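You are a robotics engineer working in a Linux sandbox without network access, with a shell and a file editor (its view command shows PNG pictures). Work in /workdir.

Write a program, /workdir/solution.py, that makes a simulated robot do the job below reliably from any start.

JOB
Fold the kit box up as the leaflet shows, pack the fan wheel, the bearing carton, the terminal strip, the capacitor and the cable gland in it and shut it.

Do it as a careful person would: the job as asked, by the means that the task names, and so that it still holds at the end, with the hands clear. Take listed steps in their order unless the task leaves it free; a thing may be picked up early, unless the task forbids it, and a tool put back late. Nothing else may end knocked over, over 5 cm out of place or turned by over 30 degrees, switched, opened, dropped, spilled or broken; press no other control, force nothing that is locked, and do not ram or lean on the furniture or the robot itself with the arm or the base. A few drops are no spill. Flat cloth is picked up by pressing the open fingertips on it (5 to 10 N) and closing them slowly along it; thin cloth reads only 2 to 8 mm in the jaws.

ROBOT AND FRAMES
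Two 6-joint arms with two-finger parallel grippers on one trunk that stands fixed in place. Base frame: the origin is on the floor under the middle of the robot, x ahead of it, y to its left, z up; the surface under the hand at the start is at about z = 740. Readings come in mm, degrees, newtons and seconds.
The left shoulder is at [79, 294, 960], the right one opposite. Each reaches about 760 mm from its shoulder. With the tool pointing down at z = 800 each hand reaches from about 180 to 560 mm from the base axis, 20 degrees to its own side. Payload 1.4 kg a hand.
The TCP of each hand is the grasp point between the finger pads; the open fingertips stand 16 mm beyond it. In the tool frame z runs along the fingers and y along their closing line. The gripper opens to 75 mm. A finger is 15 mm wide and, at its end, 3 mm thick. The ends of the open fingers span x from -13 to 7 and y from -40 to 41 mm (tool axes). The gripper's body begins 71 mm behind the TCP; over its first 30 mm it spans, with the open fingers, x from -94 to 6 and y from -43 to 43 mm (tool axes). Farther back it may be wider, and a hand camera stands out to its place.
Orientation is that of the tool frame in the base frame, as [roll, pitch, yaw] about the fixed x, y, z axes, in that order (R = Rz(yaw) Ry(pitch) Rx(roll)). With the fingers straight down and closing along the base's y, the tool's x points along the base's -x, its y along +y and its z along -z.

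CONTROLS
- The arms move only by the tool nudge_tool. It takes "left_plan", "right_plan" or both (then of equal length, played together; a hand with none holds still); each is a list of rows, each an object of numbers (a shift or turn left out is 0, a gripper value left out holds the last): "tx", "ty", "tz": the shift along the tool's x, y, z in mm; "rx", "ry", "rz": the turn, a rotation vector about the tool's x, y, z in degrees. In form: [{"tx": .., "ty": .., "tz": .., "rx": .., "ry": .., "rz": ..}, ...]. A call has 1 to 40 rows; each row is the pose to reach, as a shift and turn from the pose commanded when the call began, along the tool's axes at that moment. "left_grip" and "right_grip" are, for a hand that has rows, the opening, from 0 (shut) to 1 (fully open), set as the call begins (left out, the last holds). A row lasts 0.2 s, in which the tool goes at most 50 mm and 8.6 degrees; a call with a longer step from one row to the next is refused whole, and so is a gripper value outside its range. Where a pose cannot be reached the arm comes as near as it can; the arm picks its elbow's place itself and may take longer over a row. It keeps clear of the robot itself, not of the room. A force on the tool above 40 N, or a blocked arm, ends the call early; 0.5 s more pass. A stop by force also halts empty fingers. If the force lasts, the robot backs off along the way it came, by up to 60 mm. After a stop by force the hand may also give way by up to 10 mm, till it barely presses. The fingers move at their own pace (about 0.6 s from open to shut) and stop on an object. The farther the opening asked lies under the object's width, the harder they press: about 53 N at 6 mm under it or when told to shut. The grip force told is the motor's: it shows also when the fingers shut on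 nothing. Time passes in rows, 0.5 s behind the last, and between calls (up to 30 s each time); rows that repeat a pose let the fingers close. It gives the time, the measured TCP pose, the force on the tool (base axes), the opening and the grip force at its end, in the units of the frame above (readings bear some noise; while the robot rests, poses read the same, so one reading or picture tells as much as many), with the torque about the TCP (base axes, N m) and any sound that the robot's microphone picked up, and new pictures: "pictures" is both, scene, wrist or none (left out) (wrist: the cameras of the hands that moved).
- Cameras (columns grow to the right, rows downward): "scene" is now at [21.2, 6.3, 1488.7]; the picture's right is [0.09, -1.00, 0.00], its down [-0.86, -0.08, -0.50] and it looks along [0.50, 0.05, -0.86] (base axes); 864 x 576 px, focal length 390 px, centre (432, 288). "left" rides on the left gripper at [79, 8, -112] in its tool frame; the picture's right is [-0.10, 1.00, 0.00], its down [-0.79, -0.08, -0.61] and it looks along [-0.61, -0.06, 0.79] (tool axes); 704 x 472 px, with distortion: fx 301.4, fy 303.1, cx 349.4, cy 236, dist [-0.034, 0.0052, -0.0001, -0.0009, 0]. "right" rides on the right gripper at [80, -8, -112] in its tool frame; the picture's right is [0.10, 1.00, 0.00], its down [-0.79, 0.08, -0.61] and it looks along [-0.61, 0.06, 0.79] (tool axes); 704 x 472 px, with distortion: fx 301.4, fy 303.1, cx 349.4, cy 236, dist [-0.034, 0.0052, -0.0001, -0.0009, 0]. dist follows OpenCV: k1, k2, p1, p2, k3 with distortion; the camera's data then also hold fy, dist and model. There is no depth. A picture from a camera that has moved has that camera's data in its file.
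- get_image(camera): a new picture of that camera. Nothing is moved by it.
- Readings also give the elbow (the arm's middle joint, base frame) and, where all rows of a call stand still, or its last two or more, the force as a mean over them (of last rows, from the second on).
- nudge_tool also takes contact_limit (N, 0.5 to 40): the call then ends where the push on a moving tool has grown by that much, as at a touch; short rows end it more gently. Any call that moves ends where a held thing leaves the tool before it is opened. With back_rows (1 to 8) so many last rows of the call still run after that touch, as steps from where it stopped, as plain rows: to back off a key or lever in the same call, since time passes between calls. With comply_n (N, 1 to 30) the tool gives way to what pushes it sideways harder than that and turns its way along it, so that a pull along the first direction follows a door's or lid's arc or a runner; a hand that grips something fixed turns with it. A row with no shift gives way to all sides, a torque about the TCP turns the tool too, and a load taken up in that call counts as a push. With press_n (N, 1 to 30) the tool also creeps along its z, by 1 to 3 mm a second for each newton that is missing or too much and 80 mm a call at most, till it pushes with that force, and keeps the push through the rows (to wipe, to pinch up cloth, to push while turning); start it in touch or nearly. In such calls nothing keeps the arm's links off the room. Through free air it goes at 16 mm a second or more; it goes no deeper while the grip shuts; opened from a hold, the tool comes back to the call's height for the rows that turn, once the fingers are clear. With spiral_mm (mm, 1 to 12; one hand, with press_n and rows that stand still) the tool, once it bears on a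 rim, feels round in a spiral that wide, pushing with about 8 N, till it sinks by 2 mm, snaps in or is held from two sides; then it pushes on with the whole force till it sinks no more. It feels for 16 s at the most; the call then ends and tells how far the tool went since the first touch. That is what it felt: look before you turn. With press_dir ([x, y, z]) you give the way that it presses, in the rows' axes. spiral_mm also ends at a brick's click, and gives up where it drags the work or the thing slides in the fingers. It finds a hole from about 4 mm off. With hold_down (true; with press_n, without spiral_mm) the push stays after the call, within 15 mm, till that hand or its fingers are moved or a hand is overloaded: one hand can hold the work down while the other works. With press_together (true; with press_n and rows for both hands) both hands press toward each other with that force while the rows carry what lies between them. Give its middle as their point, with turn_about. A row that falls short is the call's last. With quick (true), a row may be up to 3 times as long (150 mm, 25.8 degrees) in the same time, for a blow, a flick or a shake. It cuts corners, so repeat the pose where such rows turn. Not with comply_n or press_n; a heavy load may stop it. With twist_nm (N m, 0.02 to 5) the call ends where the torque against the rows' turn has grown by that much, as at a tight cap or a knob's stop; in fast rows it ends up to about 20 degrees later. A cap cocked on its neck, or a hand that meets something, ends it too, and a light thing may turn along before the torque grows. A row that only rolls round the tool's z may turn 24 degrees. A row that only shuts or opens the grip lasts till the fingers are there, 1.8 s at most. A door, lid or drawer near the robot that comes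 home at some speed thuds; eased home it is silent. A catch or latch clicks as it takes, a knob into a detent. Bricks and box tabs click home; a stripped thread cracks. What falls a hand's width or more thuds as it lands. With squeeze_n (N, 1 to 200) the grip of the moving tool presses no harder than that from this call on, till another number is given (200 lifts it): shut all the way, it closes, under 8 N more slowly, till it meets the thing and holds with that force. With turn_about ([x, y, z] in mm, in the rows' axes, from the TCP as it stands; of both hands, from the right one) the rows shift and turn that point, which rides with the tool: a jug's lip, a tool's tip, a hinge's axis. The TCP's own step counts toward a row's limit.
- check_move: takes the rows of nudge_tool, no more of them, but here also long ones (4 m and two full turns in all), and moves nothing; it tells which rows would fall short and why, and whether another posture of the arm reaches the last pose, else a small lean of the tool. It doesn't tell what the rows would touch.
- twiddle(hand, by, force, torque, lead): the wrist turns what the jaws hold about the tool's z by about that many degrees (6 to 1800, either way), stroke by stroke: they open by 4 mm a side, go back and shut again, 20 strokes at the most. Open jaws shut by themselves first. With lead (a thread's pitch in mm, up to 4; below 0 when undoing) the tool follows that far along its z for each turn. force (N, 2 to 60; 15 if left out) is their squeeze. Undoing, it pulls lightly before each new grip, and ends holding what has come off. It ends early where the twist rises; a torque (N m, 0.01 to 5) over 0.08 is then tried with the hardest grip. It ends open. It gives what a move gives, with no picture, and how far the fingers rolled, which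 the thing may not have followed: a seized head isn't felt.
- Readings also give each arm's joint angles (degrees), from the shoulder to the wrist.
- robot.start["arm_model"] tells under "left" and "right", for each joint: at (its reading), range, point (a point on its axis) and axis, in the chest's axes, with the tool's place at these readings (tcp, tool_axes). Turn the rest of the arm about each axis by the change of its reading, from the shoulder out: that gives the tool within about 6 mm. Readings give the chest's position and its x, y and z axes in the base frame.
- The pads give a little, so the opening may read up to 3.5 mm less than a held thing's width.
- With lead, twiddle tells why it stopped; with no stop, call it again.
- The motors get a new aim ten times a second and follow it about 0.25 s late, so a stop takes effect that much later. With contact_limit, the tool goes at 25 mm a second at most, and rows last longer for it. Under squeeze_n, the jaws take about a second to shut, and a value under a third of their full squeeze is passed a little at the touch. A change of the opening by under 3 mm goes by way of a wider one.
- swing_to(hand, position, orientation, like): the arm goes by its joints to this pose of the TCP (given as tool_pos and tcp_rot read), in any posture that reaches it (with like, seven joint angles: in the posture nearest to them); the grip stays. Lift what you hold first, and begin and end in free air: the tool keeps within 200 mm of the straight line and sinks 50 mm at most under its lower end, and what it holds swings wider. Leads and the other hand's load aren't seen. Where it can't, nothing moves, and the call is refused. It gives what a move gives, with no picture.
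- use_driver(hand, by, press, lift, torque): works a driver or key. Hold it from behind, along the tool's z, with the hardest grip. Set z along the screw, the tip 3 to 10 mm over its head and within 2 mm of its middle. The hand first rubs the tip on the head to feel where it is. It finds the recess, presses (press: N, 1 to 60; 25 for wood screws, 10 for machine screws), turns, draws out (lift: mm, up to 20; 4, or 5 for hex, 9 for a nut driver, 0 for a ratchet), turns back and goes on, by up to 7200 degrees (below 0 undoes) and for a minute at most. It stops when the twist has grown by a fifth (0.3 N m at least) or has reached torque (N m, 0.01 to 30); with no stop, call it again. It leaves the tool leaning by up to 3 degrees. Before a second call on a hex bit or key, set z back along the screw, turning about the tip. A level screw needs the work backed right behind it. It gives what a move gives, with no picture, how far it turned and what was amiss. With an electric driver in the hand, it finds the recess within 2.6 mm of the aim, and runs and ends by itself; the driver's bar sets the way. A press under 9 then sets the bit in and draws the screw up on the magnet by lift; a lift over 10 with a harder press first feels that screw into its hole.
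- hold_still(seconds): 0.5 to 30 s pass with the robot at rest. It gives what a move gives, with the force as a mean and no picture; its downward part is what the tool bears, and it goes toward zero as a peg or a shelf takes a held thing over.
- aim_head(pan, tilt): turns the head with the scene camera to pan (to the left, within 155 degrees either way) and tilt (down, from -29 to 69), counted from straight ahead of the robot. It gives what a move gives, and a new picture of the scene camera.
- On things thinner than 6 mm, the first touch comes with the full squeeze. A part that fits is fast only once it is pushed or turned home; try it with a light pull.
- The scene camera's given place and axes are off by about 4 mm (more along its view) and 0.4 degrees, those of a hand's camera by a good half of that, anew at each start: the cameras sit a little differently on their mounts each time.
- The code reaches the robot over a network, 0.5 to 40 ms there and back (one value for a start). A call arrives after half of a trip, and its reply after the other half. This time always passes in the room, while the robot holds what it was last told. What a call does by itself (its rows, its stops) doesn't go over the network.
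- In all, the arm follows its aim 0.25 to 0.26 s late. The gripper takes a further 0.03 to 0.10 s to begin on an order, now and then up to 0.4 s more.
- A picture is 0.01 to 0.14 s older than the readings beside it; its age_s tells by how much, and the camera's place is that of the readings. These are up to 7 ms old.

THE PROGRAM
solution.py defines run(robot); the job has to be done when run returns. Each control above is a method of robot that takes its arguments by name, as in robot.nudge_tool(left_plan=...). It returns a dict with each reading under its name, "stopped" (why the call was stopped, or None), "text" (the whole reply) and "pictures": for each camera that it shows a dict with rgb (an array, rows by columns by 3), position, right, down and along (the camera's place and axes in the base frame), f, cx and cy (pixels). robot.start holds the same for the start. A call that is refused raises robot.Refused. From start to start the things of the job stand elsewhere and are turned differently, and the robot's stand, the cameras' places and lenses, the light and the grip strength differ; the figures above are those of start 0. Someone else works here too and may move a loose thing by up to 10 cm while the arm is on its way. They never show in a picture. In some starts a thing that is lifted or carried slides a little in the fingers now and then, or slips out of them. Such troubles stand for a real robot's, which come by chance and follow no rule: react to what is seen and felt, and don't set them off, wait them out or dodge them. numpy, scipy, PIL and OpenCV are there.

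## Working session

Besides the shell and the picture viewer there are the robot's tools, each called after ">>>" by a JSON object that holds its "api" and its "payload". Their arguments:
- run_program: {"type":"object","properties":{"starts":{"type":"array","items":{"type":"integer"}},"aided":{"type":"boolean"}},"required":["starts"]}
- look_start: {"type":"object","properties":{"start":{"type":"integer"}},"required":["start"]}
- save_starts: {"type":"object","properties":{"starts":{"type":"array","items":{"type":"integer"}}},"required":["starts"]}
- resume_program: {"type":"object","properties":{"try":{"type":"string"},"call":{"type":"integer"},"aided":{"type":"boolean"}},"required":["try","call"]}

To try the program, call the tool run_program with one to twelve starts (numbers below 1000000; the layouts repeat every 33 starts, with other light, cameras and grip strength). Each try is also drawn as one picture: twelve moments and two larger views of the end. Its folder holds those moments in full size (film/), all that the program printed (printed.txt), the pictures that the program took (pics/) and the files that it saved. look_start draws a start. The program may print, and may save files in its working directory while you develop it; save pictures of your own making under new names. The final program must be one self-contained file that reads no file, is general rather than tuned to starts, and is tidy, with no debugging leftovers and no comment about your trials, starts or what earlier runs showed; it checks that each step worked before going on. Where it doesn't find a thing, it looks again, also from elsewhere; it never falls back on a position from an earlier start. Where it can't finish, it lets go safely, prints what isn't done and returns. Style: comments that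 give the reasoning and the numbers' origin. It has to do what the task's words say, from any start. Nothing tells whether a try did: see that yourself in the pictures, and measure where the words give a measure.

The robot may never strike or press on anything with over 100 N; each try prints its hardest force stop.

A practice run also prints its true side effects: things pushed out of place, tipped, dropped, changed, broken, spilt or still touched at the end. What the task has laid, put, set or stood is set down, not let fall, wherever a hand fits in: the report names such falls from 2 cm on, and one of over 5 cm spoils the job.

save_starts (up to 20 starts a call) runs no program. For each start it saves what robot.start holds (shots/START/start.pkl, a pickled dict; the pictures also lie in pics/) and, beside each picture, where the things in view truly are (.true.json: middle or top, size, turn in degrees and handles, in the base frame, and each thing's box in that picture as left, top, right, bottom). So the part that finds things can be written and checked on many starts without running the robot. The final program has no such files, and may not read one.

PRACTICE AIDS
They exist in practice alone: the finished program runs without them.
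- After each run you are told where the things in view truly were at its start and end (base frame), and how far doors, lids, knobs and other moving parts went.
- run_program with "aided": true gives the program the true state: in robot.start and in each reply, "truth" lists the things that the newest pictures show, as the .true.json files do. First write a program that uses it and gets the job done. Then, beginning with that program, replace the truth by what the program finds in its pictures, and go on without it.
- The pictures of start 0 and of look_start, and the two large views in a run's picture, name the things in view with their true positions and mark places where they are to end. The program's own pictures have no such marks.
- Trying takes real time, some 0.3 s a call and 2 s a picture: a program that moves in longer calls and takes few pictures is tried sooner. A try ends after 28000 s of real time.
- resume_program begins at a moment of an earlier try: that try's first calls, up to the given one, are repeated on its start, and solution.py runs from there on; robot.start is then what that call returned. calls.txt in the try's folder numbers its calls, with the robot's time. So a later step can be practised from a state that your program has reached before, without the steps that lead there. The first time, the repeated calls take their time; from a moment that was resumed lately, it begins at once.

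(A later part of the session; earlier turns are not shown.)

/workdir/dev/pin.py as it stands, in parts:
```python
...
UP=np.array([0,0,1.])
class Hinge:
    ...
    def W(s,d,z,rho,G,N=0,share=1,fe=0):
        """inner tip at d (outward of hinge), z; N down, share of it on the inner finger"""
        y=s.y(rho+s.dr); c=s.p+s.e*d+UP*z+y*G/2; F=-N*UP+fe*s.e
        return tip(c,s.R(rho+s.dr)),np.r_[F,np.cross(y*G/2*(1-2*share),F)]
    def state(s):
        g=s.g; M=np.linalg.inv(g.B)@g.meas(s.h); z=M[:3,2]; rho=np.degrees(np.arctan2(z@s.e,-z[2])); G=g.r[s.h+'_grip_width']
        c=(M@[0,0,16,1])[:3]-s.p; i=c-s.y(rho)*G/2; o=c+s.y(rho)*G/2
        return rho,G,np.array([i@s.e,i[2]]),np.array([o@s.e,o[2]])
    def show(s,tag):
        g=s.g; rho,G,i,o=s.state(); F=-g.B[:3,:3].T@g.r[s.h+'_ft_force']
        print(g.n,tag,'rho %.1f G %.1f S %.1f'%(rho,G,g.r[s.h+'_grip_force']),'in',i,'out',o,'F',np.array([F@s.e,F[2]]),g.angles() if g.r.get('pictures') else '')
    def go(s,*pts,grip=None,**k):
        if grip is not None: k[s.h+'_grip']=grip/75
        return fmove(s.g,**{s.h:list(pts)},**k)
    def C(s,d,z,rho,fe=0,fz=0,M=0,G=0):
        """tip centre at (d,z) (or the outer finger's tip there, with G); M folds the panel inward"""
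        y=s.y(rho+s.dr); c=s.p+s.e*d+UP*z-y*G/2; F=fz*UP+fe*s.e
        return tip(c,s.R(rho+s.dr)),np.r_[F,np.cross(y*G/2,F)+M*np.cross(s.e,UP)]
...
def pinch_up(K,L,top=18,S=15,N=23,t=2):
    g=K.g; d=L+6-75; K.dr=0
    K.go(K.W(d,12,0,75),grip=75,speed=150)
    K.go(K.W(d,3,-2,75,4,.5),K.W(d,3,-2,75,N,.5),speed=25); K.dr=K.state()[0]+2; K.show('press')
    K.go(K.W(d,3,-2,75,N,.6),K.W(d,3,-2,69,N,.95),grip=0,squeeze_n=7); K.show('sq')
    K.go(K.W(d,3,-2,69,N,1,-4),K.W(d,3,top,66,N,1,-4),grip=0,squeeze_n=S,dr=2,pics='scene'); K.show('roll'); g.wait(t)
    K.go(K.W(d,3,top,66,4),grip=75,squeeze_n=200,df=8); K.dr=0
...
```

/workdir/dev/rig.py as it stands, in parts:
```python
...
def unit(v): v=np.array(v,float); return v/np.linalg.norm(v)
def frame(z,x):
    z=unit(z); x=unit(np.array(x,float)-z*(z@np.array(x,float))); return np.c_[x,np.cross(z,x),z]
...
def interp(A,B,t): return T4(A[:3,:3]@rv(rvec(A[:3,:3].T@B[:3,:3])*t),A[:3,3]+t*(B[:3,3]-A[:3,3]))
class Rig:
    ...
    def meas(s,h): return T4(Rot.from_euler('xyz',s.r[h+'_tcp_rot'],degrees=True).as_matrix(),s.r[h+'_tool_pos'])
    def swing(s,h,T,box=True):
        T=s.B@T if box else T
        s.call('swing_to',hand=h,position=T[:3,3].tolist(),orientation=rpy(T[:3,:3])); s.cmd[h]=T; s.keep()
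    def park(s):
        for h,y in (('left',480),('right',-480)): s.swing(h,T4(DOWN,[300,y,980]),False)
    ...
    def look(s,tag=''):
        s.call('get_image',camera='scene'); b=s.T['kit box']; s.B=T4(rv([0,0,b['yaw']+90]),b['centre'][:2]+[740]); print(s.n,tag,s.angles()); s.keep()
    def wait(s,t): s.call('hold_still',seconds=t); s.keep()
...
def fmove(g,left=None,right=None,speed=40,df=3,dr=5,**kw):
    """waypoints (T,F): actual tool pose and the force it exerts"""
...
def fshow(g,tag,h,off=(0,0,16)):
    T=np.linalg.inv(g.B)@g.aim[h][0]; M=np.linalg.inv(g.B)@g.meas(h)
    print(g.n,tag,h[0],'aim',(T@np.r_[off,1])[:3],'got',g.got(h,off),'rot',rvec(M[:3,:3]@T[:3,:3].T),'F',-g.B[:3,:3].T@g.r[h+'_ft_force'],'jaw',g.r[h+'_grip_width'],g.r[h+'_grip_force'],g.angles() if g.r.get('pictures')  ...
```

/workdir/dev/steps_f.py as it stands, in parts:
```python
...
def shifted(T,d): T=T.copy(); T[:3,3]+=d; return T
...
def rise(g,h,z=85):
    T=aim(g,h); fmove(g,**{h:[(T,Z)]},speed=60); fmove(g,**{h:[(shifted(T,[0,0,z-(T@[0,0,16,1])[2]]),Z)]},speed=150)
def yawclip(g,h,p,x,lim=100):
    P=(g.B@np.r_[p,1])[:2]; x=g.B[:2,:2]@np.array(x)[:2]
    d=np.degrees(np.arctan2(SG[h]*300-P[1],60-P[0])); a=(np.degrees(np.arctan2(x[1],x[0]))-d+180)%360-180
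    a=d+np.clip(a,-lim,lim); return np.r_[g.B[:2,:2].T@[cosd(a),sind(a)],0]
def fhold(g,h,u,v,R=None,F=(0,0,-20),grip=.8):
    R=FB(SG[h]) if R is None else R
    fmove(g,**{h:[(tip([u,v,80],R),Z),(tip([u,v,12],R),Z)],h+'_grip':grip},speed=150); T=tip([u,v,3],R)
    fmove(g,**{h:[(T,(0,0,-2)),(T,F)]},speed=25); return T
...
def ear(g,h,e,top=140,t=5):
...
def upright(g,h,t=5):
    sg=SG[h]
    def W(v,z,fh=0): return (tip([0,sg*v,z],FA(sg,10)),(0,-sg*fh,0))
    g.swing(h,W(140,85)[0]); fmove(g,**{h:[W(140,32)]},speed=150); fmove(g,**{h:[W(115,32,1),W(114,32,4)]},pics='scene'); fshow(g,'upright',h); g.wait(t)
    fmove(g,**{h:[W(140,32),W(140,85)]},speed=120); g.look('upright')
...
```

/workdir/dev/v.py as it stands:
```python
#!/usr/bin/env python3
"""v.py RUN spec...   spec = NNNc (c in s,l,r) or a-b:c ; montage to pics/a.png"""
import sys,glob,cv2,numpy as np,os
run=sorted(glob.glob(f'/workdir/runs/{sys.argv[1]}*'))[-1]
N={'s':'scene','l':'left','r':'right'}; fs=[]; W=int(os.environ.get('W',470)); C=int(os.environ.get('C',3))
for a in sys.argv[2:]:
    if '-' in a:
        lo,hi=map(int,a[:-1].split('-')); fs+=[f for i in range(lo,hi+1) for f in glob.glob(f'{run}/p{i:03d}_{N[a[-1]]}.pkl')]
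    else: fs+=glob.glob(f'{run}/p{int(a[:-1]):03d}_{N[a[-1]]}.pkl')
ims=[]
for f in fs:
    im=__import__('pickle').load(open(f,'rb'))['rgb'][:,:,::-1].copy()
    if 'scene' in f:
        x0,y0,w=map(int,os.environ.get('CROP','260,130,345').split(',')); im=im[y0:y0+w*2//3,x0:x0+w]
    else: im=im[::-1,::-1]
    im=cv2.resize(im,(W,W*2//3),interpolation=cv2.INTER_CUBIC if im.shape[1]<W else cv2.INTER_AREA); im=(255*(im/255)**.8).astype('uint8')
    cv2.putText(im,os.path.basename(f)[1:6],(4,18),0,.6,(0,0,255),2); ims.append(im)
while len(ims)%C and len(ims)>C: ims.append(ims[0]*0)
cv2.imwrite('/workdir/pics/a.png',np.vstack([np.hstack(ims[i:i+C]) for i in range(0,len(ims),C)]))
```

View /workdir/pics/a.png

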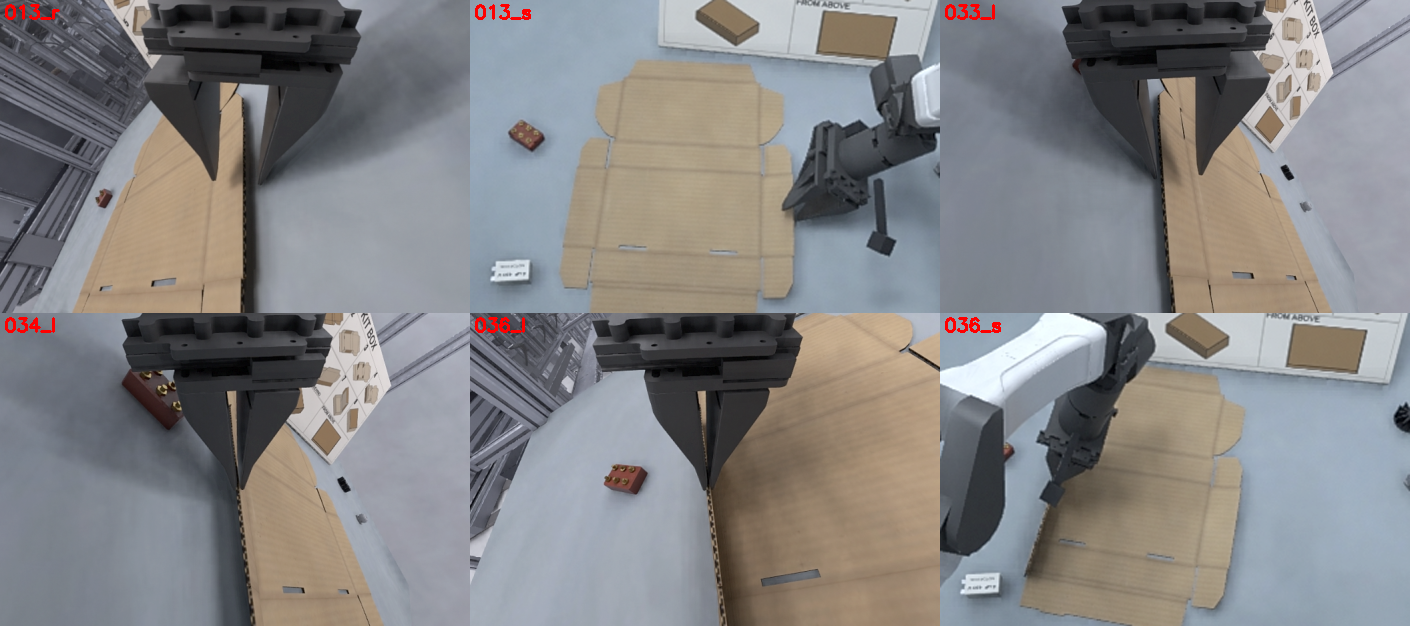

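```bash
cd /workdir; cat >> dev/pin.py <<'E'
def side(g,h):
    sg=SG[h]; o=OTHER[h]; K=Hinge(g,h,(0,sg*111.5),(0,sg))
    g.swing(h,K.W(-24,70,0,75)[0]); g.swing(o,tip([0,-sg*45,90],FB(-sg))); fhold(g,o,0,-sg*45,F=(0,sg*3,-20))
    pinch_up(K,45)
    K.go(K.C(20,35,10),K.C(60,35,-10),speed=120,dr=8); K.go(K.C(56,12,-30),grip=0,speed=100,dr=8); g.look('rest')
    K.go(K.C(52,1,-30,0,-1),speed=15); K.show('down')
    K.go(K.C(44,2,-30,-4,0),K.C(39,12,-30,-6,2),K.A(50,34,-25,-5,2,w=3),speed=30,pics='scene'); K.show('50')
    A=lambda a,f: K.A(a,31,-15,-f*sind(a),f*cosd(a),w=3)
    K.go(A(75,5),A(90,5),A(105,5.5),A(120,6),A(132,7),A(143,9),pics='scene'); K.show('over'); g.wait(12)
    K.go(A(120,3),A(100,1),K.C(25,35,-15),K.C(25,85,-5),speed=80); g.look('side')
E
cat > solution.py <<'E'
import sys; sys.path.insert(0,'/workdir/dev')
from pin import *
def run(robot):
    g=Rig(robot); g.park(); g.look('start')
    for h in ('right','left'):
        o=OTHER[h]; side(g,h); ear(g,h,1); ear(g,h,-1); upright(g,h); rise(g,o); g.mute=(h,)
E
```

```text
(no output)
```

>>> {"api": "run_program", "payload": {"starts": [2], "aided": true}}

```text
start 2: the program ran to its end; ended at 208 s after 82 calls; force stops 0; side effects: none; picture: runs/045_start2/film.png
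truly, at the start (base frame, mm): kit box middle [417.0, -13.0, 741.0], turned -98.0 degrees; fan wheel middle [566.0, -423.0, 749.0], turned -169.0 degrees; kit box inside top [418.0, -13.0, 743.0], turned -98.0 degrees; bearing carton middle [265.0, 294.0, 748.0], turned 178.0 degrees; terminal strip middle [558.0, 206.0, 751.0], turned -131.0 degrees; capacitor middle [339.0, 214.0, 749.0], turned 88.0 degrees; cable gland middle [454.0, -399.0, 751.0], turned 80.0 degrees; kit box right front ear middle [307.0, -133.0, 741.0], turned to -0.0 degrees (shut 90.0, open 0.0); kit box left front ear middle [344.0, 132.0, 741.0], turned to -0.0 degrees (shut 90.0, open 0.0); kit box right side middle [398.0, -146.0, 741.0], turned to 0.0 degrees (shut 90.0, open 0.0); kit box front wall middle [328.0, -1.0, 741.0], turned to -0.0 degrees (shut 90.0, open 0.0); kit box wall top middle [303.0, 3.0, 741.0], turned to -0.0 degrees (shut 90.0, open 0.0); kit box inner wall middle [277.0, 6.0, 741.0], turned to -0.0 degrees (shut 90.0, open 0.0); kit box left side middle [435.0, 120.0, 741.0], turned to 0.0 degrees (shut 90.0, open 0.0); kit box right back ear middle [486.0, -158.0, 741.0], turned to 0.0 degrees (shut 90.0, open 0.0); kit box left back ear middle [523.0, 108.0, 741.0], turned to 0.0 degrees (shut 90.0, open 0.0)
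truly, at the end (base frame, mm): kit box middle [424.0, -14.0, 742.0], turned -96.0 degrees; fan wheel middle [566.0, -423.0, 749.0], turned -169.0 degrees; kit box inside top [425.0, -14.0, 743.0], turned -96.0 degrees; bearing carton middle [265.0, 294.0, 748.0], turned 178.0 degrees; terminal strip middle [558.0, 206.0, 751.0], turned -131.0 degrees; capacitor middle [339.0, 214.0, 749.0], turned 88.0 degrees; cable gland middle [454.0, -399.0, 751.0], turned 80.0 degrees; kit box right side middle [411.0, -128.0, 764.0], turned to 82.8 degrees (shut 90.0, open 0.0); kit box left side middle [438.0, 120.0, 742.0], turned to 0.3 degrees (shut 90.0, open 0.0); kit box right front ear middle [320.0, -116.0, 764.0], turned to 3.9 degrees (shut 90.0, open 0.0); kit box right back ear middle [500.0, -137.0, 764.0], turned to 0.2 degrees (shut 90.0, open 0.0); kit box left front ear middle [347.0, 129.0, 742.0], turned to 0.1 degrees (shut 90.0, open 0.0); kit box left back ear middle [526.0, 110.0, 742.0], turned to 0.8 degrees (shut 90.0, open 0.0); kit box front wall middle [335.0, -4.0, 742.0], turned to 0.3 degrees (shut 90.0, open 0.0); kit box back wall middle [512.0, -23.0, 742.0], turned to 0.1 degrees (shut 90.0, open 0.0); kit box wall top middle [309.0, -2.0, 742.0], turned to 0.1 degrees (shut 90.0, open 0.0)
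truly, parts that move: kit box right front ear turns from 90 (shut) to 0 (open) degrees: -0 at the start, -10.8 to 15.4 on the way, 3.9 at the end; kit box left front ear turns from 90 (shut) to 0 (open) degrees: -0 at the start, -0 to 0.2 on the way, 0.1 at the end; kit box right side turns from 90 (shut) to 0 (open) degrees: 0 at the start, 0 to 139.6 on the way, 82.8 at the end; kit box front wall turns from 90 (shut) to 0 (open) degrees: -0 at the start, -0.2 to 0.4 on the way, 0.3 at the end; kit box wall top turns from 90 (shut) to 0 (open) degrees: -0 at the start, -0.1 to 0.2 on the way, 0.1 at the end; kit box inner wall turns from 90 (shut) to 0 (open) degrees: -0 at the start, -0 to 1.4 on the way, 1 at the end; kit box left side turns from 90 (shut) to 0 (open) degrees: 0 at the start, 0 to 0.4 on the way, 0.3 at the end; kit box right back ear turns from 90 (shut) to 0 (open) degrees: 0 at the start, -10.8 to 0.3 on the way, 0.2 at the end
17 down rho -29.5 G 0.2 S 44.4 in [54.9  1.2] out [55.1  1.1] F [-0.6 -0.7] 
18 50 rho -24.0 G 0.2 S 43.6 in [32.4 25.5] out [32.6 25.4] F [-8.1 -0.4] box(417,-13,741)y-8 t0 bw=0.2 rs=40
19 over rho -16.7 G 0.2 S 44.3 in [-28.4  27.8] out [-28.2  27.7] F [-3.5 -7.4] box(417,-13,741)y-8 t0 rbe=-5.6 rfe=-5.6 rs=138
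22 side box(417,-13,741)y-8 t0 rbe=-0.9 rfe=-1.0 rs=83
26 over r aim [ 38.7 -90.9  22. ] got [  35.5 -108.3   21.3] rot [-3.4  1.2 -1.5] F [-2.5 -1.9  0.4] jaw 0.2 44.9 box(417,-13,741)y-8 t0 fw=0.2 lfe=0.2 rfe=-1.0 rs=108
29 ear box(418,-14,741)y-7 t0 fw=0.2 lfe=0.2 rbe=0.3 rs=83
32 over r aim [-38.7 -90.9  22. ] got [ -78.2 -121.7   16.8] rot [-6.3  7.9  1.1] F [ 5.6  2.5 -5.5] jaw 0.2 44.9 box(422,-15,742)y-6 t0 bw=0.2 fw=-0.2 iw=1.4 lbe=0.9 lfe=0.2 rfe=15 rs=98
35 ear box(423,-15,741)y-6 t0 iw=1.1 lbe=0.9 lfe=0.2 rfe=3.9 rs=83 wt=0.2
38 upright r aim [  -0. -114.   32.] got [   2.4 -101.6   35.5] rot [ 2.7 -0.6  0.2] F [-1.9  0.1 -0.5] jaw 0.2 44.0 box(423,-15,741)y-6 t0 lbe=0.9 lfe=0.2 rbe=0.3 rfe=3.9 rs=109 wt=0.2
41 upright box(423,-15,741)y-6 t0 lbe=0.9 lfe=0.2 rbe=0.3 rfe=3.9 rs=83 wt=0.2
49 press rho -0.6 G 74.8 S 0.1 in [-23.3  -2.8] out [51.5 -3.6] F [  1.  -21.6] 
50 sq rho -0.5 G 63.2 S 14.1 in [-23.   -2.5] out [40.2 -3.1] F [  1.6 -20.5] 
51 roll rho 15.4 G 26.4 S 0.0 in [-26.2   0.1] out [-0.8  7.1] F [ -0.1 -19.1] box(423,-15,741)y-6 t0 fw=0.3 lbe=0.9 lfe=0.2 ls=0.4 wt=0.2
56 rest box(423,-15,741)y-6 t0 fw=0.3 lbe=0.9 lfe=0.2 ls=0.4
57 down rho -29.5 G 0.0 S 44.7 in [55.1  0.7] out [55.1  0.7] F [ 1.2 -1.1] 
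58 50 rho -30.9 G 0.0 S 44.7 in [-1.7 36.4] out [-1.7 36.4] F [-0.5  0.5] box(423,-15,741)y-6 t0 fw=0.3 lbe=0.9 lfe=0.2 ls=0.4
59 over rho -17.8 G 0.0 S 43.9 in [-42.3  11. ] out [-42.3  11. ] F [-0.9  0.4] box(423,-15,741)y-6 t0 fw=0.3 lbe=0.9 lfe=0.2 ls=0.4
62 side box(423,-14,741)y-6 t0 fw=0.3 lbe=0.9 lfe=0.2 ls=0.4
65 over l aim [38.7 90.9 22. ] got [ 24.7 103.2  15.7] rot [2.7 3.2 0.8] F [-3.2  0.1  1.1] jaw 0.0 44.7 box(423,-14,741)y-6 t0 fw=0.3 lbe=0.9 ls=0.4
68 ear box(423,-14,741)y-6 t0 fw=0.3 lbe=0.8 ls=0.4
71 over l aim [-38.7  90.9  22. ] got [-33.1 100.   22.1] rot [ 2.  -1.1  0.3] F [-0.3  0.7 -0.8] jaw 0.0 44.3 box(423,-14,741)y-6 t0 fw=0.3 lbe=0.8 ls=0.4
74 ear box(423,-14,741)y-6 t0 fw=0.3 iw=1.0 ls=0.3
77 upright l aim [  0. 114.  32.] got [ 0.7 93.8 38.4] rot [-4.1 -0.5 -0.2] F [ 0.9 -1.   0.6] jaw 0.0 44.7 box(423,-14,741)y-6 t0 fw=0.3 lbe=0.8 ls=0.3
80 upright box(423,-14,741)y-6 t0 fw=0.3 lbe=0.8 ls=0.3
```

```bash
cd /workdir; python - <<'E'
import pickle,sys,numpy as np
sys.path.insert(0,'dev')
f=open('runs/045_start2/log.pkl','rb')
while 1:
    try: c,r=pickle.load(f)
    except EOFError: break
    if 45<r['clock']<95: print(r['clock'],r['right_tool_pos'],r['right_joint angles'],c['right'][:3,3].round())
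E
CROP=330,200,260 python dev/v.py 045 22s 26s 32s
```

```text
46.3 [397.6, -150.0, 838.2] [18.8, 34.2, 0.0, 93.1, 50.9, 85.4, 26.9] [ 398. -150.  841.]
48.4 [471.5, -160.4, 778.6] [19.2, 39.3, 0.0, 99.4, 21.8, 95.5, 16.5] [ 471. -162.  777.]
57.1 [453.6, -128.7, 781.6] [22.6, 46.9, 0.0, 83.4, 53.1, 73.0, -97.4] [ 434. -121.  773.]
58.0 [440.7, -128.8, 776.5] [23.1, 47.6, 0.0, 83.8, 55.8, 72.7, -102.6] [ 432. -125.  774.]
69.7 [482.3, -115.1, 835.6] [23.0, 39.5, 0.0, 84.3, 38.2, 82.4, -22.7] [ 482. -113.  840.]
72.1 [326.5, -147.0, 781.2] [27.1, 25.2, 0.0, 121.8, 37.8, 70.8, -104.7] [ 326. -147.  777.]
80.7 [323.3, -126.9, 772.6] [33.2, 26.8, 0.0, 122.1, 21.2, 89.5, -0.8] [ 367. -114.  776.]
92.5 [330.2, -97.4, 837.7] [34.7, 20.9, 0.0, 112.2, 44.9, 71.0, -82.6] [329. -94. 840.]
94.8 [411.9, -156.2, 790.1] [15.7, 39.8, 0.0, 96.2, 40.0, 80.6, 21.8] [ 408. -157.  788.]
```

View /workdir/pics/a.png

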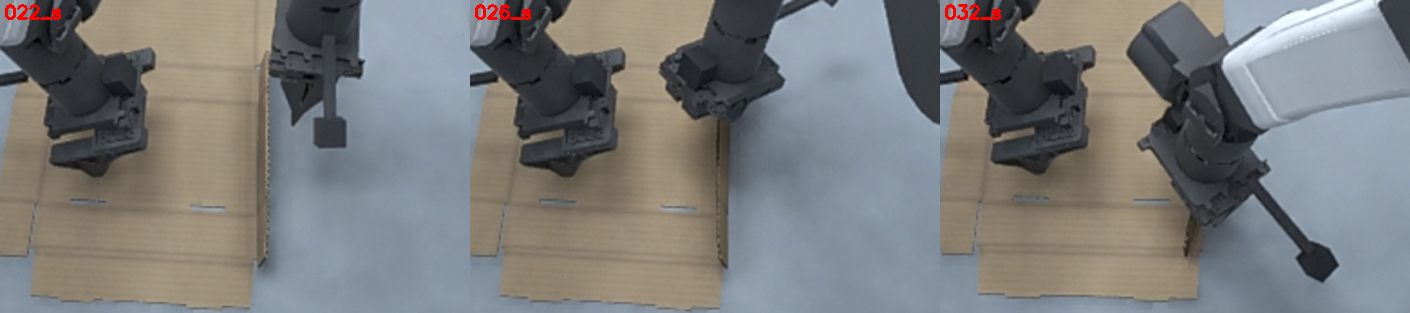

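```bash
cd /workdir; cat >> dev/pin.py <<'E'
def pinch_up(K,L,top=19,S=16,N=24,t=2):
    g=K.g; K.dr=0
    K.go(K.C(L+7,12,-7,G=75),grip=75,speed=150)
    K.go(K.C(L+7,0,-7,0,-2,G=75),K.C(L-1,0,-7,-4,-2,G=75),speed=15); K.show('edge'); d=K.state()[3][0]-75
    K.go(K.W(d,3,-2,75,6,.4,-4),K.W(d,3,-2,75,N,.5,-4),speed=25,df=4); K.dr=K.state()[0]+2; K.show('press')
    K.go(K.W(d,3,-2,75,N,.75,-6),grip=0,squeeze_n=8)
    K.go(K.W(d,3,-2,75,N,.8,-6),K.W(d,3,-2,75,N,.8,-6),K.W(d,3,-2,75,N,1,-6),K.W(d,3,2,75,N,1,-6),grip=0,squeeze_n=13,dr=2,pics='scene'); K.show('sq')
    K.go(K.W(d,3,top,71,N,1,-5),grip=0,squeeze_n=S,dr=2,pics='scene'); K.show('roll'); ok=K.state()[1]>50; g.wait(t)
    K.go(K.W(d,3,top,71,4),grip=75,squeeze_n=200,df=8); K.dr=0
    K.go(K.C(L-30,35,10),K.C(L+5,35,-10),speed=120,dr=8)
    return ok
def side(g,h):
    sg=SG[h]; o=OTHER[h]; K=Hinge(g,h,(0,sg*111.5),(0,sg))
    g.swing(h,K.W(-24,70,0,75)[0]); g.swing(o,tip([10,-sg*55,90],FB(-sg))); fhold(g,o,10,-sg*55,F=(0,sg*3,-20))
    for i in range(3):
        if pinch_up(K,45): break
    K.go(K.C(60,35,-10),K.C(56,12,-30),grip=0,speed=100,dr=8); g.look('rest')
    K.go(K.C(52,1,-30,0,-1),speed=15)
    K.go(K.C(44,2,-30,-4,0),K.C(39,12,-30,-6,2),K.A(50,34,-25,-5,2,w=3),speed=30); K.show('50')
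    A=lambda a,f,r=31: K.A(a,r,-15,-f*sind(a),f*cosd(a),w=3)
    K.go(A(75,5),A(90,5),A(105,5.5),A(120,6,29),A(135,7.5,28),A(149,11,28),pics='scene'); K.show('over'); g.wait(10)
    K.go(A(120,3),A(100,1),K.C(25,35,-15),K.C(25,85,-5),speed=80); g.look('side')
def ear(g,h,e,top=150,t=5):
    sg=SG[h]
    def P(a,f=0,z=14,r=33):
        d=np.array([e*cosd(a),-sg*sind(a),0]); N=lambda a:np.array([-e*sind(a),-sg*cosd(a),0]); b=max(a,0); n=N(b)
        p=np.array([e*63.2,sg*111.5,z])+r*d-N(a)*(6.5 if e>0 else 4.5)
        x=N(45+b*.7) if e>0 else yawclip(g,h,p,[-e*cosd(b),sg*sind(b)],108)
        lean=np.interp(b,[0,70],[17,6] if e>0 else [27,15])
        return tip(p,frame(n*sind(lean)-UP*cosd(lean),x)),f*N(a)
    def go(*pts,**k): fmove(g,**{h:list(pts)},**k)
    g.swing(h,P(-35,0,85,40)[0]); go(P(-35,r=40),speed=120,**{h+'_grip':0})
    go(*[P(a,np.interp(a,[-15,10],[0,2.5])) for a in np.linspace(-30,60,7)],speed=60,dr=8,pics='scene'); fshow(g,'60',h)
    go(*[P(a,2.5) for a in np.linspace(60,top,9)[1:]],speed=60,dr=8,pics='scene'); fshow(g,'over',h); g.wait(t)
    go(*[P(a,np.interp(a,[100,top],[0,2.5])) for a in np.linspace(top,70,7)[1:]],P(70,0,85),speed=100,dr=8); g.look('ear')
E
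sed -i 's/ upright(g,h);//' solution.py
```

```text
(no output)
```

>>> {"api": "run_program", "payload": {"starts": [2], "aided": true}}

```text
start 2: the program ran to its end; ended at 179 s after 86 calls; force stops 0; side effects: none; picture: runs/046_start2/film.png
truly, at the start (base frame, mm): kit box middle [417.0, -13.0, 741.0], turned -98.0 degrees; fan wheel middle [566.0, -423.0, 749.0], turned -169.0 degrees; kit box inside top [418.0, -13.0, 743.0], turned -98.0 degrees; bearing carton middle [265.0, 294.0, 748.0], turned 178.0 degrees; terminal strip middle [558.0, 206.0, 751.0], turned -131.0 degrees; capacitor middle [339.0, 214.0, 749.0], turned 88.0 degrees; cable gland middle [454.0, -399.0, 751.0], turned 80.0 degrees; kit box right front ear middle [307.0, -133.0, 741.0], turned to -0.0 degrees (shut 90.0, open 0.0); kit box left front ear middle [344.0, 132.0, 741.0], turned to -0.0 degrees (shut 90.0, open 0.0); kit box right side middle [398.0, -146.0, 741.0], turned to 0.0 degrees (shut 90.0, open 0.0); kit box front wall middle [328.0, -1.0, 741.0], turned to -0.0 degrees (shut 90.0, open 0.0); kit box wall top middle [303.0, 3.0, 741.0], turned to -0.0 degrees (shut 90.0, open 0.0); kit box inner wall middle [277.0, 6.0, 741.0], turned to -0.0 degrees (shut 90.0, open 0.0); kit box left side middle [435.0, 120.0, 741.0], turned to 0.0 degrees (shut 90.0, open 0.0); kit box right back ear middle [486.0, -158.0, 741.0], turned to 0.0 degrees (shut 90.0, open 0.0); kit box left back ear middle [523.0, 108.0, 741.0], turned to 0.0 degrees (shut 90.0, open 0.0)
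truly, at the end (base frame, mm): kit box middle [424.0, -13.0, 741.0], turned -99.0 degrees; fan wheel middle [566.0, -423.0, 749.0], turned -169.0 degrees; kit box inside top [426.0, -14.0, 743.0], turned -99.0 degrees; bearing carton middle [265.0, 294.0, 748.0], turned 178.0 degrees; terminal strip middle [558.0, 206.0, 751.0], turned -131.0 degrees; capacitor middle [339.0, 214.0, 749.0], turned 88.0 degrees; cable gland middle [454.0, -399.0, 751.0], turned 80.0 degrees; kit box left front ear middle [361.0, 89.0, 767.0], turned to 56.2 degrees (shut 90.0, open 0.0); kit box right side middle [406.0, -126.0, 764.0], turned to 84.4 degrees (shut 90.0, open 0.0); kit box right back ear middle [468.0, -110.0, 766.0], turned to 101.0 degrees (shut 90.0, open 0.0); kit box right front ear middle [333.0, -89.0, 766.0], turned to 59.4 degrees (shut 90.0, open 0.0); kit box left side middle [442.0, 99.0, 764.0], turned to 82.6 degrees (shut 90.0, open 0.0); kit box wall top middle [310.0, 5.0, 742.0], turned to 0.0 degrees (shut 90.0, open 0.0); kit box front wall middle [336.0, 1.0, 742.0], turned to 0.2 degrees (shut 90.0, open 0.0); kit box inner wall middle [285.0, 9.0, 742.0], turned to 0.0 degrees (shut 90.0, open 0.0); kit box back wall middle [512.0, -28.0, 742.0], turned to 0.1 degrees (shut 90.0, open 0.0)
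truly, parts that move: kit box right front ear turns from 90 (shut) to 0 (open) degrees: -0 at the start, -19.5 to 103.5 on the way, 59.4 at the end; kit box left front ear turns from 90 (shut) to 0 (open) degrees: -0 at the start, -9.8 to 100.1 on the way, 56.2 at the end; kit box right side turns from 90 (shut) to 0 (open) degrees: 0 at the start, 0 to 143.1 on the way, 84.4 at the end; kit box front wall turns from 90 (shut) to 0 (open) degrees: -0 at the start, -0 to 0.2 on the way, 0.2 at the end; kit box wall top turns from 90 (shut) to 0 (open) degrees: -0 at the start, -0 to -0 on the way, 0 at the end; kit box inner wall turns from 90 (shut) to 0 (open) degrees: -0 at the start, -0 to -0 on the way, 0 at the end; kit box left side turns from 90 (shut) to 0 (open) degrees: 0 at the start, 0 to 139.1 on the way, 82.6 at the end; kit box right back ear turns from 90 (shut) to 0 (open) degrees: 0 at the start, -19.4 to 172 on the way, 101 at the end
im [-36.9 -91.1  14. ] got [-56.9 -80.6  16.8] rot [-1.  -0.9 49.3] F [ 1.3  0.8 -0.5] jaw 0.3 42.5 box(417,-13,741)y-8 t0 lbe=0.2 rfe=103 rs=87
38 ear box(417,-13,741)y-8 t0 lbe=0.2 ls=0.2 rfe=60 rs=84
46 edge rho -8.8 G 75.2 S 0.1 in [-37.4  11.3] out [36.9 -0.2] F [-3.6 -1.8] 
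47 press rho -1.0 G 75.2 S 0.1 in [-38.8  -2.4] out [36.4 -3.8] F [ -2.8 -21.6] 
49 sq rho 2.0 G 73.7 S 10.2 in [-38.1  -2.3] out [35.5  0.3] F [ -7.5 -23. ] box(417,-13,741)y-8 t0 bw=0.2 lbe=0.2 ls=4.5
50 roll rho 17.2 G 46.8 S 0.0 in [-40.   -0.1] out [ 4.7 13.7] F [ -2.6 -20.9] box(417,-13,741)y-8 t0 bw=0.2 lbe=0.2 ls=3.4
55 edge rho -8.9 G 74.8 S 1.0 in [-37.5  11.6] out [36.4  0. ] F [-3.6 -1.6] 
56 press rho -1.1 G 74.8 S 0.2 in [-38.8  -1.9] out [35.9 -3.3] F [ -1.9 -21.3] 
58 sq rho 1.8 G 73.8 S 10.4 in [-38.3  -2.2] out [35.5  0.2] F [ -6.5 -21.2] box(417,-13,741)y-8 t0 bw=0.2 lbe=0.2 ls=7.2
59 roll rho 19.4 G 67.4 S 9.6 in [-38.5  -0.1] out [25.  22.3] F [ -4.9 -19.2] box(417,-13,741)y-8 t0 bw=0.2 lbe=0.2 ls=38
64 rest box(417,-13,741)y-8 t0 bw=0.2 lbe=0.2 ls=15
66 50 rho -26.3 G 0.0 S 44.2 in [22.2 28.4] out [22.2 28.4] F [-6.  -0.5] 
67 over rho -17.0 G 0.0 S 44.7 in [-31.6  22.2] out [-31.6  22.2] F [-4.1 -6.4] box(417,-13,741)y-8 t0 lbe=-5.3 lfe=-5.3 ls=138
70 side box(418,-13,741)y-8 t0 lbe=-1.0 lfe=-1.0 ls=82
  TXT 73 left hand out of reach, approached as far as the arm can: row 4 (row 4: the arm can't take that pose from this posture; short by 3.0 mm and 2.0 degrees)
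73 60 l aim [85.3 86.2 14. ] got [102.3 108.6  23.3] rot [-11.4   0.3  37.6] F [ 1.2 -0.  -0.7] jaw 0.0 44.6 box(418,-13,741)y-8 t0 lbe=7.1 ls=83
  TXT 74 left hand out of reach, approached as far as the arm can: row 1 (row 1: the arm can't take that pose from this posture; short by 3.0 mm and 4.0 degrees)
74 over l aim [37.9 89.4 14. ] got [ 93.9 108.4  17. ] rot [-12.7   7.9  96.5] F [-1.9 -1.2  0.2] jaw 0.0 44.3 box(418,-13,741)y-8 t0 lbe=8.7 ls=84
77 ear box(418,-13,741)y-8 t0 lbe=1.3 ls=82
80 60 l aim [-83.6  85.2  14. ] got [-74.7  81.2  17.8] rot [-1.2 -1.4  0. ] F [ 1.6 -2.  -1. ] jaw 0.0 44.9 box(418,-13,741)y-8 t0 lfe=69 ls=89
  TXT 81 left hand out of reach, approached as far as the arm can: row 10 (row 10: the arm would meet the other arm; short by 2.0 mm and 5.0 degrees)
81 over l aim [-36.9  91.1  14. ] got [-59.2  89.4  15.6] rot [  1.6   2.  -39.4] F [ 3.  -0.8  0.9] jaw 0.0 44.1 box(424,-14,741)y-9 t0 bw=0.2 fw=0.2 lfe=99 ls=83
84 ear box(424,-13,741)y-9 t0 bw=0.2 fw=0.2 lfe=56 ls=83
```

```bash
cd /workdir; head -24 runs/046_start2/printed.txt | cut -c1-220
```

```text
3 start box(417,-13,741)y-8 t0
9 edge rho -7.9 G 75.0 S 0.2 in [-32.3  10.1] out [42.  -0.2] F [-4.2 -0.9] 
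10 press rho -2.7 G 75.0 S 0.1 in [-31.6   1.8] out [43.3 -1.7] F [ -7.7 -23.6] 
12 sq rho 0.9 G 74.5 S 9.5 in [-31.5   1.7] out [43.   2.9] F [ -7.4 -24.5] box(417,-13,741)y-8 t0 bw=0.2 rs=6.6
13 roll rho 18.2 G 68.9 S 10.2 in [-31.4   2.9] out [34.1 24.5] F [ -3.9 -22. ] box(417,-13,741)y-8 t0 bw=0.2 rs=36
18 rest box(417,-13,741)y-8 t0 bw=0.2 rs=14
20 50 rho -25.7 G 0.3 S 42.1 in [26.7 28.4] out [27.  28.3] F [-8.3 -2.4] 
21 over rho -16.7 G 0.3 S 42.3 in [-28.4  24.9] out [-28.1  24.8] F [-4.9 -9.7] box(417,-13,741)y-8 t0 rbe=-11 rfe=-11 rs=141
24 side box(417,-13,741)y-8 t0 rbe=-7.0 rfe=-7.0 rs=85
27 60 r aim [ 85.3 -86.2  14. ] got [ 76.2 -82.   17. ] rot [ 0.9  1.9 -0.1] F [0.7 1.6 0.1] jaw 0.3 41.6 box(417,-13,741)y-8 t0 rbe=75 rs=88
28 over r aim [ 37.9 -89.4  14. ] got [  28.4 -101.3   13.5] rot [-2.5  2.6 -0.7] F [-1.3 -1.6  0.9] jaw 0.3 41.7 box(417,-13,741)y-8 t0 rbe=172 rfe=-7.0 rs=77
31 ear box(417,-13,741)y-8 t0 lbe=0.2 rbe=101 rs=77
34 60 r aim [-83.6 -85.2  14. ] got [-76.4 -82.3  19.2] rot [ 1.1 -1.4 -0. ] F [ 1.6  1.3 -1.2] jaw 0.3 41.9 box(417,-13,741)y-8 t0 lbe=0.2 rfe=64 rs=90
  TXT 35 right hand out of reach, approached as far as the arm can: row 8 (row 8: the arm would meet the other arm; short by 2.0 mm and 4.0 degrees)
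35 over r aim [-36.9 -91.1  14. ] got [-56.9 -80.6  16.8] rot [-1.  -0.9 49.3] F [ 1.3  0.8 -0.5] jaw 0.3 42.5 box(417,-13,741)y-8 t0 lbe=0.2 rfe=103 rs=87
38 ear box(417,-13,741)y-8 t0 lbe=0.2 ls=0.2 rfe=60 rs=84
46 edge rho -8.8 G 75.2 S 0.1 in [-37.4  11.3] out [36.9 -0.2] F [-3.6 -1.8] 
47 press rho -1.0 G 75.2 S 0.1 in [-38.8  -2.4] out [36.4 -3.8] F [ -2.8 -21.6] 
49 sq rho 2.0 G 73.7 S 10.2 in [-38.1  -2.3] out [35.5  0.3] F [ -7.5 -23. ] box(417,-13,741)y-8 t0 bw=0.2 lbe=0.2 ls=4.5
50 roll rho 17.2 G 46.8 S 0.0 in [-40.   -0.1] out [ 4.7 13.7] F [ -2.6 -20.9] box(417,-13,741)y-8 t0 bw=0.2 lbe=0.2 ls=3.4
55 edge rho -8.9 G 74.8 S 1.0 in [-37.5  11.6] out [36.4  0. ] F [-3.6 -1.6] 
56 press rho -1.1 G 74.8 S 0.2 in [-38.8  -1.9] out [35.9 -3.3] F [ -1.9 -21.3] 
58 sq rho 1.8 G 73.8 S 10.4 in [-38.3  -2.2] out [35.5  0.2] F [ -6.5 -21.2] box(417,-13,741)y-8 t0 bw=0.2 lbe=0.2 ls=7.2
59 roll rho 19.4 G 67.4 S 9.6 in [-38.5  -0.1] out [25.  22.3] F [ -4.9 -19.2] box(417,-13,741)y-8 t0 bw=0.2 lbe=0.2 ls=38
```

```bash
cd /workdir; python - <<'E'
s=open('dev/pin.py').read()
s=s.replace("[0,2.5]))","[0,1.6]))").replace("P(a,2.5)","P(a,1.6)")
s+='''
def slide(g,h,x,y,th,u=0,v=0,N=5):
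    """drag the blank to a pose by two fingertips on its base"""
    sg=SG[h]; R=FB(sg,15); g.swing(h,tip([u,v,90],R)); T=fhold(g,h,u,v,R,F=(0,0,-N),grip=1)
    M0=np.linalg.inv(g.B)@g.meas(h); D=np.linalg.inv(g.B)@T4(rv([0,0,th]),[x,y,740]); T2=D@T
    d=unit((T2-T)[:3,3]); fmove(g,**{h:[(T,.42*N*d-N*UP),(T2,.42*N*d-N*UP)]},speed=60)
    for i in range(2):
        e=((D@M0-np.linalg.inv(g.B)@g.meas(h))@[0,0,16,1])[:3]*[1,1,0]
        if np.linalg.norm(e)>2: T2=shifted(T2,e); fmove(g,**{h:[(T2,.42*N*d-N*UP)]})
    T3=np.linalg.inv(g.B)@g.meas(h); fmove(g,**{h:[(T3,Z),(shifted(T3,[0,0,80]),Z)]},speed=100); g.look('slid')
def upright(g,h,t=2):
    K=Hinge(g,h,(0,SG[h]*111.5),(0,SG[h]))
    g.swing(h,K.C(30,85,-10)[0]); K.go(K.C(30,32,-10),speed=150); K.go(K.C(6,32,-10,-.5),K.C(0,32,-10,-1.5),pics='scene'); K.show('upright'); g.wait(t)
    K.go(K.C(30,32,-10),K.C(30,85,-10),speed=120); g.look('upright')
'''
open('dev/pin.py','w').write(s)
E
cat > solution.py <<'E'
import sys; sys.path.insert(0,'/workdir/dev')
from pin import *
def run(robot):
    g=Rig(robot,('046',86)); g.mute=('wall',); g.swing('left',tip([0,200,100],FB(1))); slide(g,'right',395,0,0)
    for h in ('left','right'):
        o=OTHER[h]; sg=SG[h]; g.swing(h,tip([0,sg*200,100],FB(sg))); g.swing(o,tip([0,-sg*75,90],FB(-sg)))
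        fhold(g,o,25,-sg*75,FB(-sg,28),grip=.7)
        if h=='left': ear(g,h,1,145)
        ear(g,h,-1,145); upright(g,h); rise(g,o)
E
```

```text
(no output)
```

>>> {"api": "resume_program", "payload": {"try": "046_start2", "call": 86, "aided": true}}

```text
start 2: the program ran to its end; ended at 272 s after 54 calls; force stops 0; side effects: none; picture: runs/047_start2/film.png
truly, at the start (base frame, mm): kit box middle [417.0, -13.0, 741.0], turned -98.0 degrees; fan wheel middle [566.0, -423.0, 749.0], turned -169.0 degrees; kit box inside top [418.0, -13.0, 743.0], turned -98.0 degrees; bearing carton middle [265.0, 294.0, 748.0], turned 178.0 degrees; terminal strip middle [558.0, 206.0, 751.0], turned -131.0 degrees; capacitor middle [339.0, 214.0, 749.0], turned 88.0 degrees; cable gland middle [454.0, -399.0, 751.0], turned 80.0 degrees; kit box right front ear middle [307.0, -133.0, 741.0], turned to -0.0 degrees (shut 90.0, open 0.0); kit box left front ear middle [344.0, 132.0, 741.0], turned to -0.0 degrees (shut 90.0, open 0.0); kit box right side middle [398.0, -146.0, 741.0], turned to 0.0 degrees (shut 90.0, open 0.0); kit box front wall middle [328.0, -1.0, 741.0], turned to -0.0 degrees (shut 90.0, open 0.0); kit box wall top middle [303.0, 3.0, 741.0], turned to -0.0 degrees (shut 90.0, open 0.0); kit box inner wall middle [277.0, 6.0, 741.0], turned to -0.0 degrees (shut 90.0, open 0.0); kit box left side middle [435.0, 120.0, 741.0], turned to 0.0 degrees (shut 90.0, open 0.0); kit box right back ear middle [486.0, -158.0, 741.0], turned to 0.0 degrees (shut 90.0, open 0.0); kit box left back ear middle [523.0, 108.0, 741.0], turned to 0.0 degrees (shut 90.0, open 0.0)
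truly, at the end (base frame, mm): kit box middle [409.0, -9.0, 741.0], turned -101.0 degrees; fan wheel middle [566.0, -423.0, 749.0], turned -169.0 degrees; kit box inside top [411.0, -10.0, 743.0], turned -101.0 degrees; bearing carton middle [265.0, 294.0, 748.0], turned 178.0 degrees; terminal strip middle [558.0, 206.0, 751.0], turned -131.0 degrees; capacitor middle [339.0, 214.0, 749.0], turned 88.0 degrees; cable gland middle [454.0, -399.0, 751.0], turned 80.0 degrees; kit box right side middle [388.0, -121.0, 764.0], turned to 85.2 degrees (shut 90.0, open 0.0); kit box left side middle [434.0, 122.0, 742.0], turned to 0.2 degrees (shut 90.0, open 0.0); kit box right back ear middle [452.0, -107.0, 766.0], turned to 95.6 degrees (shut 90.0, open 0.0); kit box right front ear middle [329.0, -81.0, 766.0], turned to 85.8 degrees (shut 90.0, open 0.0); kit box left back ear middle [521.0, 106.0, 742.0], turned to 0.2 degrees (shut 90.0, open 0.0); kit box back wall middle [497.0, -26.0, 742.0], turned to 0.0 degrees (shut 90.0, open 0.0); kit box left front ear middle [344.0, 139.0, 742.0], turned to 0.0 degrees (shut 90.0, open 0.0); kit box front wall middle [321.0, 7.0, 742.0], turned to 0.1 degrees (shut 90.0, open 0.0); kit box left lid wing middle [605.0, 80.0, 742.0], turned to 0.0 degrees (shut 90.0, open 0.0)
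truly, parts that move: kit box right front ear turns from 90 (shut) to 0 (open) degrees: -0 at the start, -19 to 147.1 on the way, 85.8 at the end; kit box left front ear turns from 90 (shut) to 0 (open) degrees: -0 at the start, -0 to -0 on the way, 0 at the end; kit box right side turns from 90 (shut) to 0 (open) degrees: 0 at the start, 0 to 142.9 on the way, 85.2 at the end; kit box front wall turns from 90 (shut) to 0 (open) degrees: -0 at the start, -0 to 0.1 on the way, 0.1 at the end; kit box wall top turns from 90 (shut) to 0 (open) degrees: -0 at the start, -0 to -0 on the way, 0 at the end; kit box inner wall turns from 90 (shut) to 0 (open) degrees: -0 at the start, -0 to -0 on the way, 0 at the end; kit box left side turns from 90 (shut) to 0 (open) degrees: 0 at the start, 0 to 5.4 on the way, 0.2 at the end; kit box right back ear turns from 90 (shut) to 0 (open) degrees: 0 at the start, -19 to 172 on the way, 95.6 at the end
95 slid box(408,-10,742)y-11 t0 lbe=0.2 ls=0.2 rbe=101 rfe=60 rs=85
  TXT 102 left hand out of reach, approached as far as the arm can: row 5 (row 5: the arm can't take that pose from this posture; short by 7.0 mm and 6.0 degrees)
102 60 l aim [85.3 86.2 14. ] got [ 93.  108.4  18.3] rot [-10.3   1.6  36.8] F [2.5 0.3 0.6] jaw 0.1 43.9 box(408,-10,741)y-11 t0 lbe=0.2 ls=0.2 rbe=99 rfe=60 rs=85
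  TXT 103 left hand out of reach, approached as far as the arm can: row 1 (row 1: the arm can't take that pose from this posture; short by 3.0 mm and 4.0 degrees)
103 over l aim [39.9 87.2 14. ] got [ 85.4 105.2  14.3] rot [-11.2   8.4  92.4] F [-0.3  0.8  0.4] jaw 0.1 44.0 box(408,-10,741)y-11 t0 lbe=0.2 ls=0.2 rbe=99 rfe=60 rs=85
106 ear box(408,-10,741)y-11 t0 lbe=0.2 ls=0.2 rbe=99 rfe=60 rs=85
109 60 l aim [-83.6  85.2  14. ] got [-72.1  74.6  22. ] rot [-1.8 -2.7 -0.2] F [ 0.7 -0.6 -0.1] jaw 0.1 45.1 box(408,-10,741)y-11 t0 ls=0.2 rbe=99 rfe=60 rs=85
110 over l aim [-38.7  88.9  14. ] got [-33.2  93.   16.7] rot [ 1.2 -1.1  0.3] F [ 0.8 -0.3 -0.4] jaw 0.1 44.7 box(408,-10,741)y-11 t0 lbe=0.2 ls=0.2 rbe=99 rfe=60 rs=85
113 ear box(408,-10,741)y-11 t0 ls=0.2 rbe=99 rfe=60 rs=85
116 upright rho -11.5 G 0.1 S 44.5 in [-6.3 33.1] out [-6.2 33.1] F [0.2 0.2] box(408,-10,741)y-11 t0 lbe=0.2 ls=0.2 rbe=99 rfe=60 rs=85
119 upright box(408,-10,741)y-11 t0 lbe=0.2 ls=0.2 rbe=99 rfe=60 rs=84
128 60 r aim [-83.6 -85.2  14. ] got [-76.9 -78.3  20.2] rot [ 1.8 -1.6  0.4] F [-0.3  1.2  0.8] jaw 0.0 44.1 box(409,-9,741)y-11 t0 lbe=0.2 ls=0.2 rfe=68 rs=84
129 over r aim [-38.7 -88.9  14. ] got [-36.5 -93.3  15.4] rot [-1.  -0.7  0.4] F [1.6 1.8 0.3] jaw 0.0 44.5 box(409,-9,741)y-11 t0 lbe=0.2 ls=0.2 rbe=96 rfe=147 rs=82
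132 ear box(409,-9,741)y-11 t0 lbe=0.2 ls=0.2 rfe=86 rs=82
135 upright rho -10.6 G 0.0 S 44.7 in [ 0.5 34.1] out [ 0.5 34.1] F [-4.1  0.7] box(409,-9,741)y-11 t0 lbe=0.2 ls=0.2 rbe=96 rfe=86 rs=92
138 upright box(409,-9,741)y-11 t0 lbe=0.2 ls=0.2 rbe=96 rfe=86 rs=85
```

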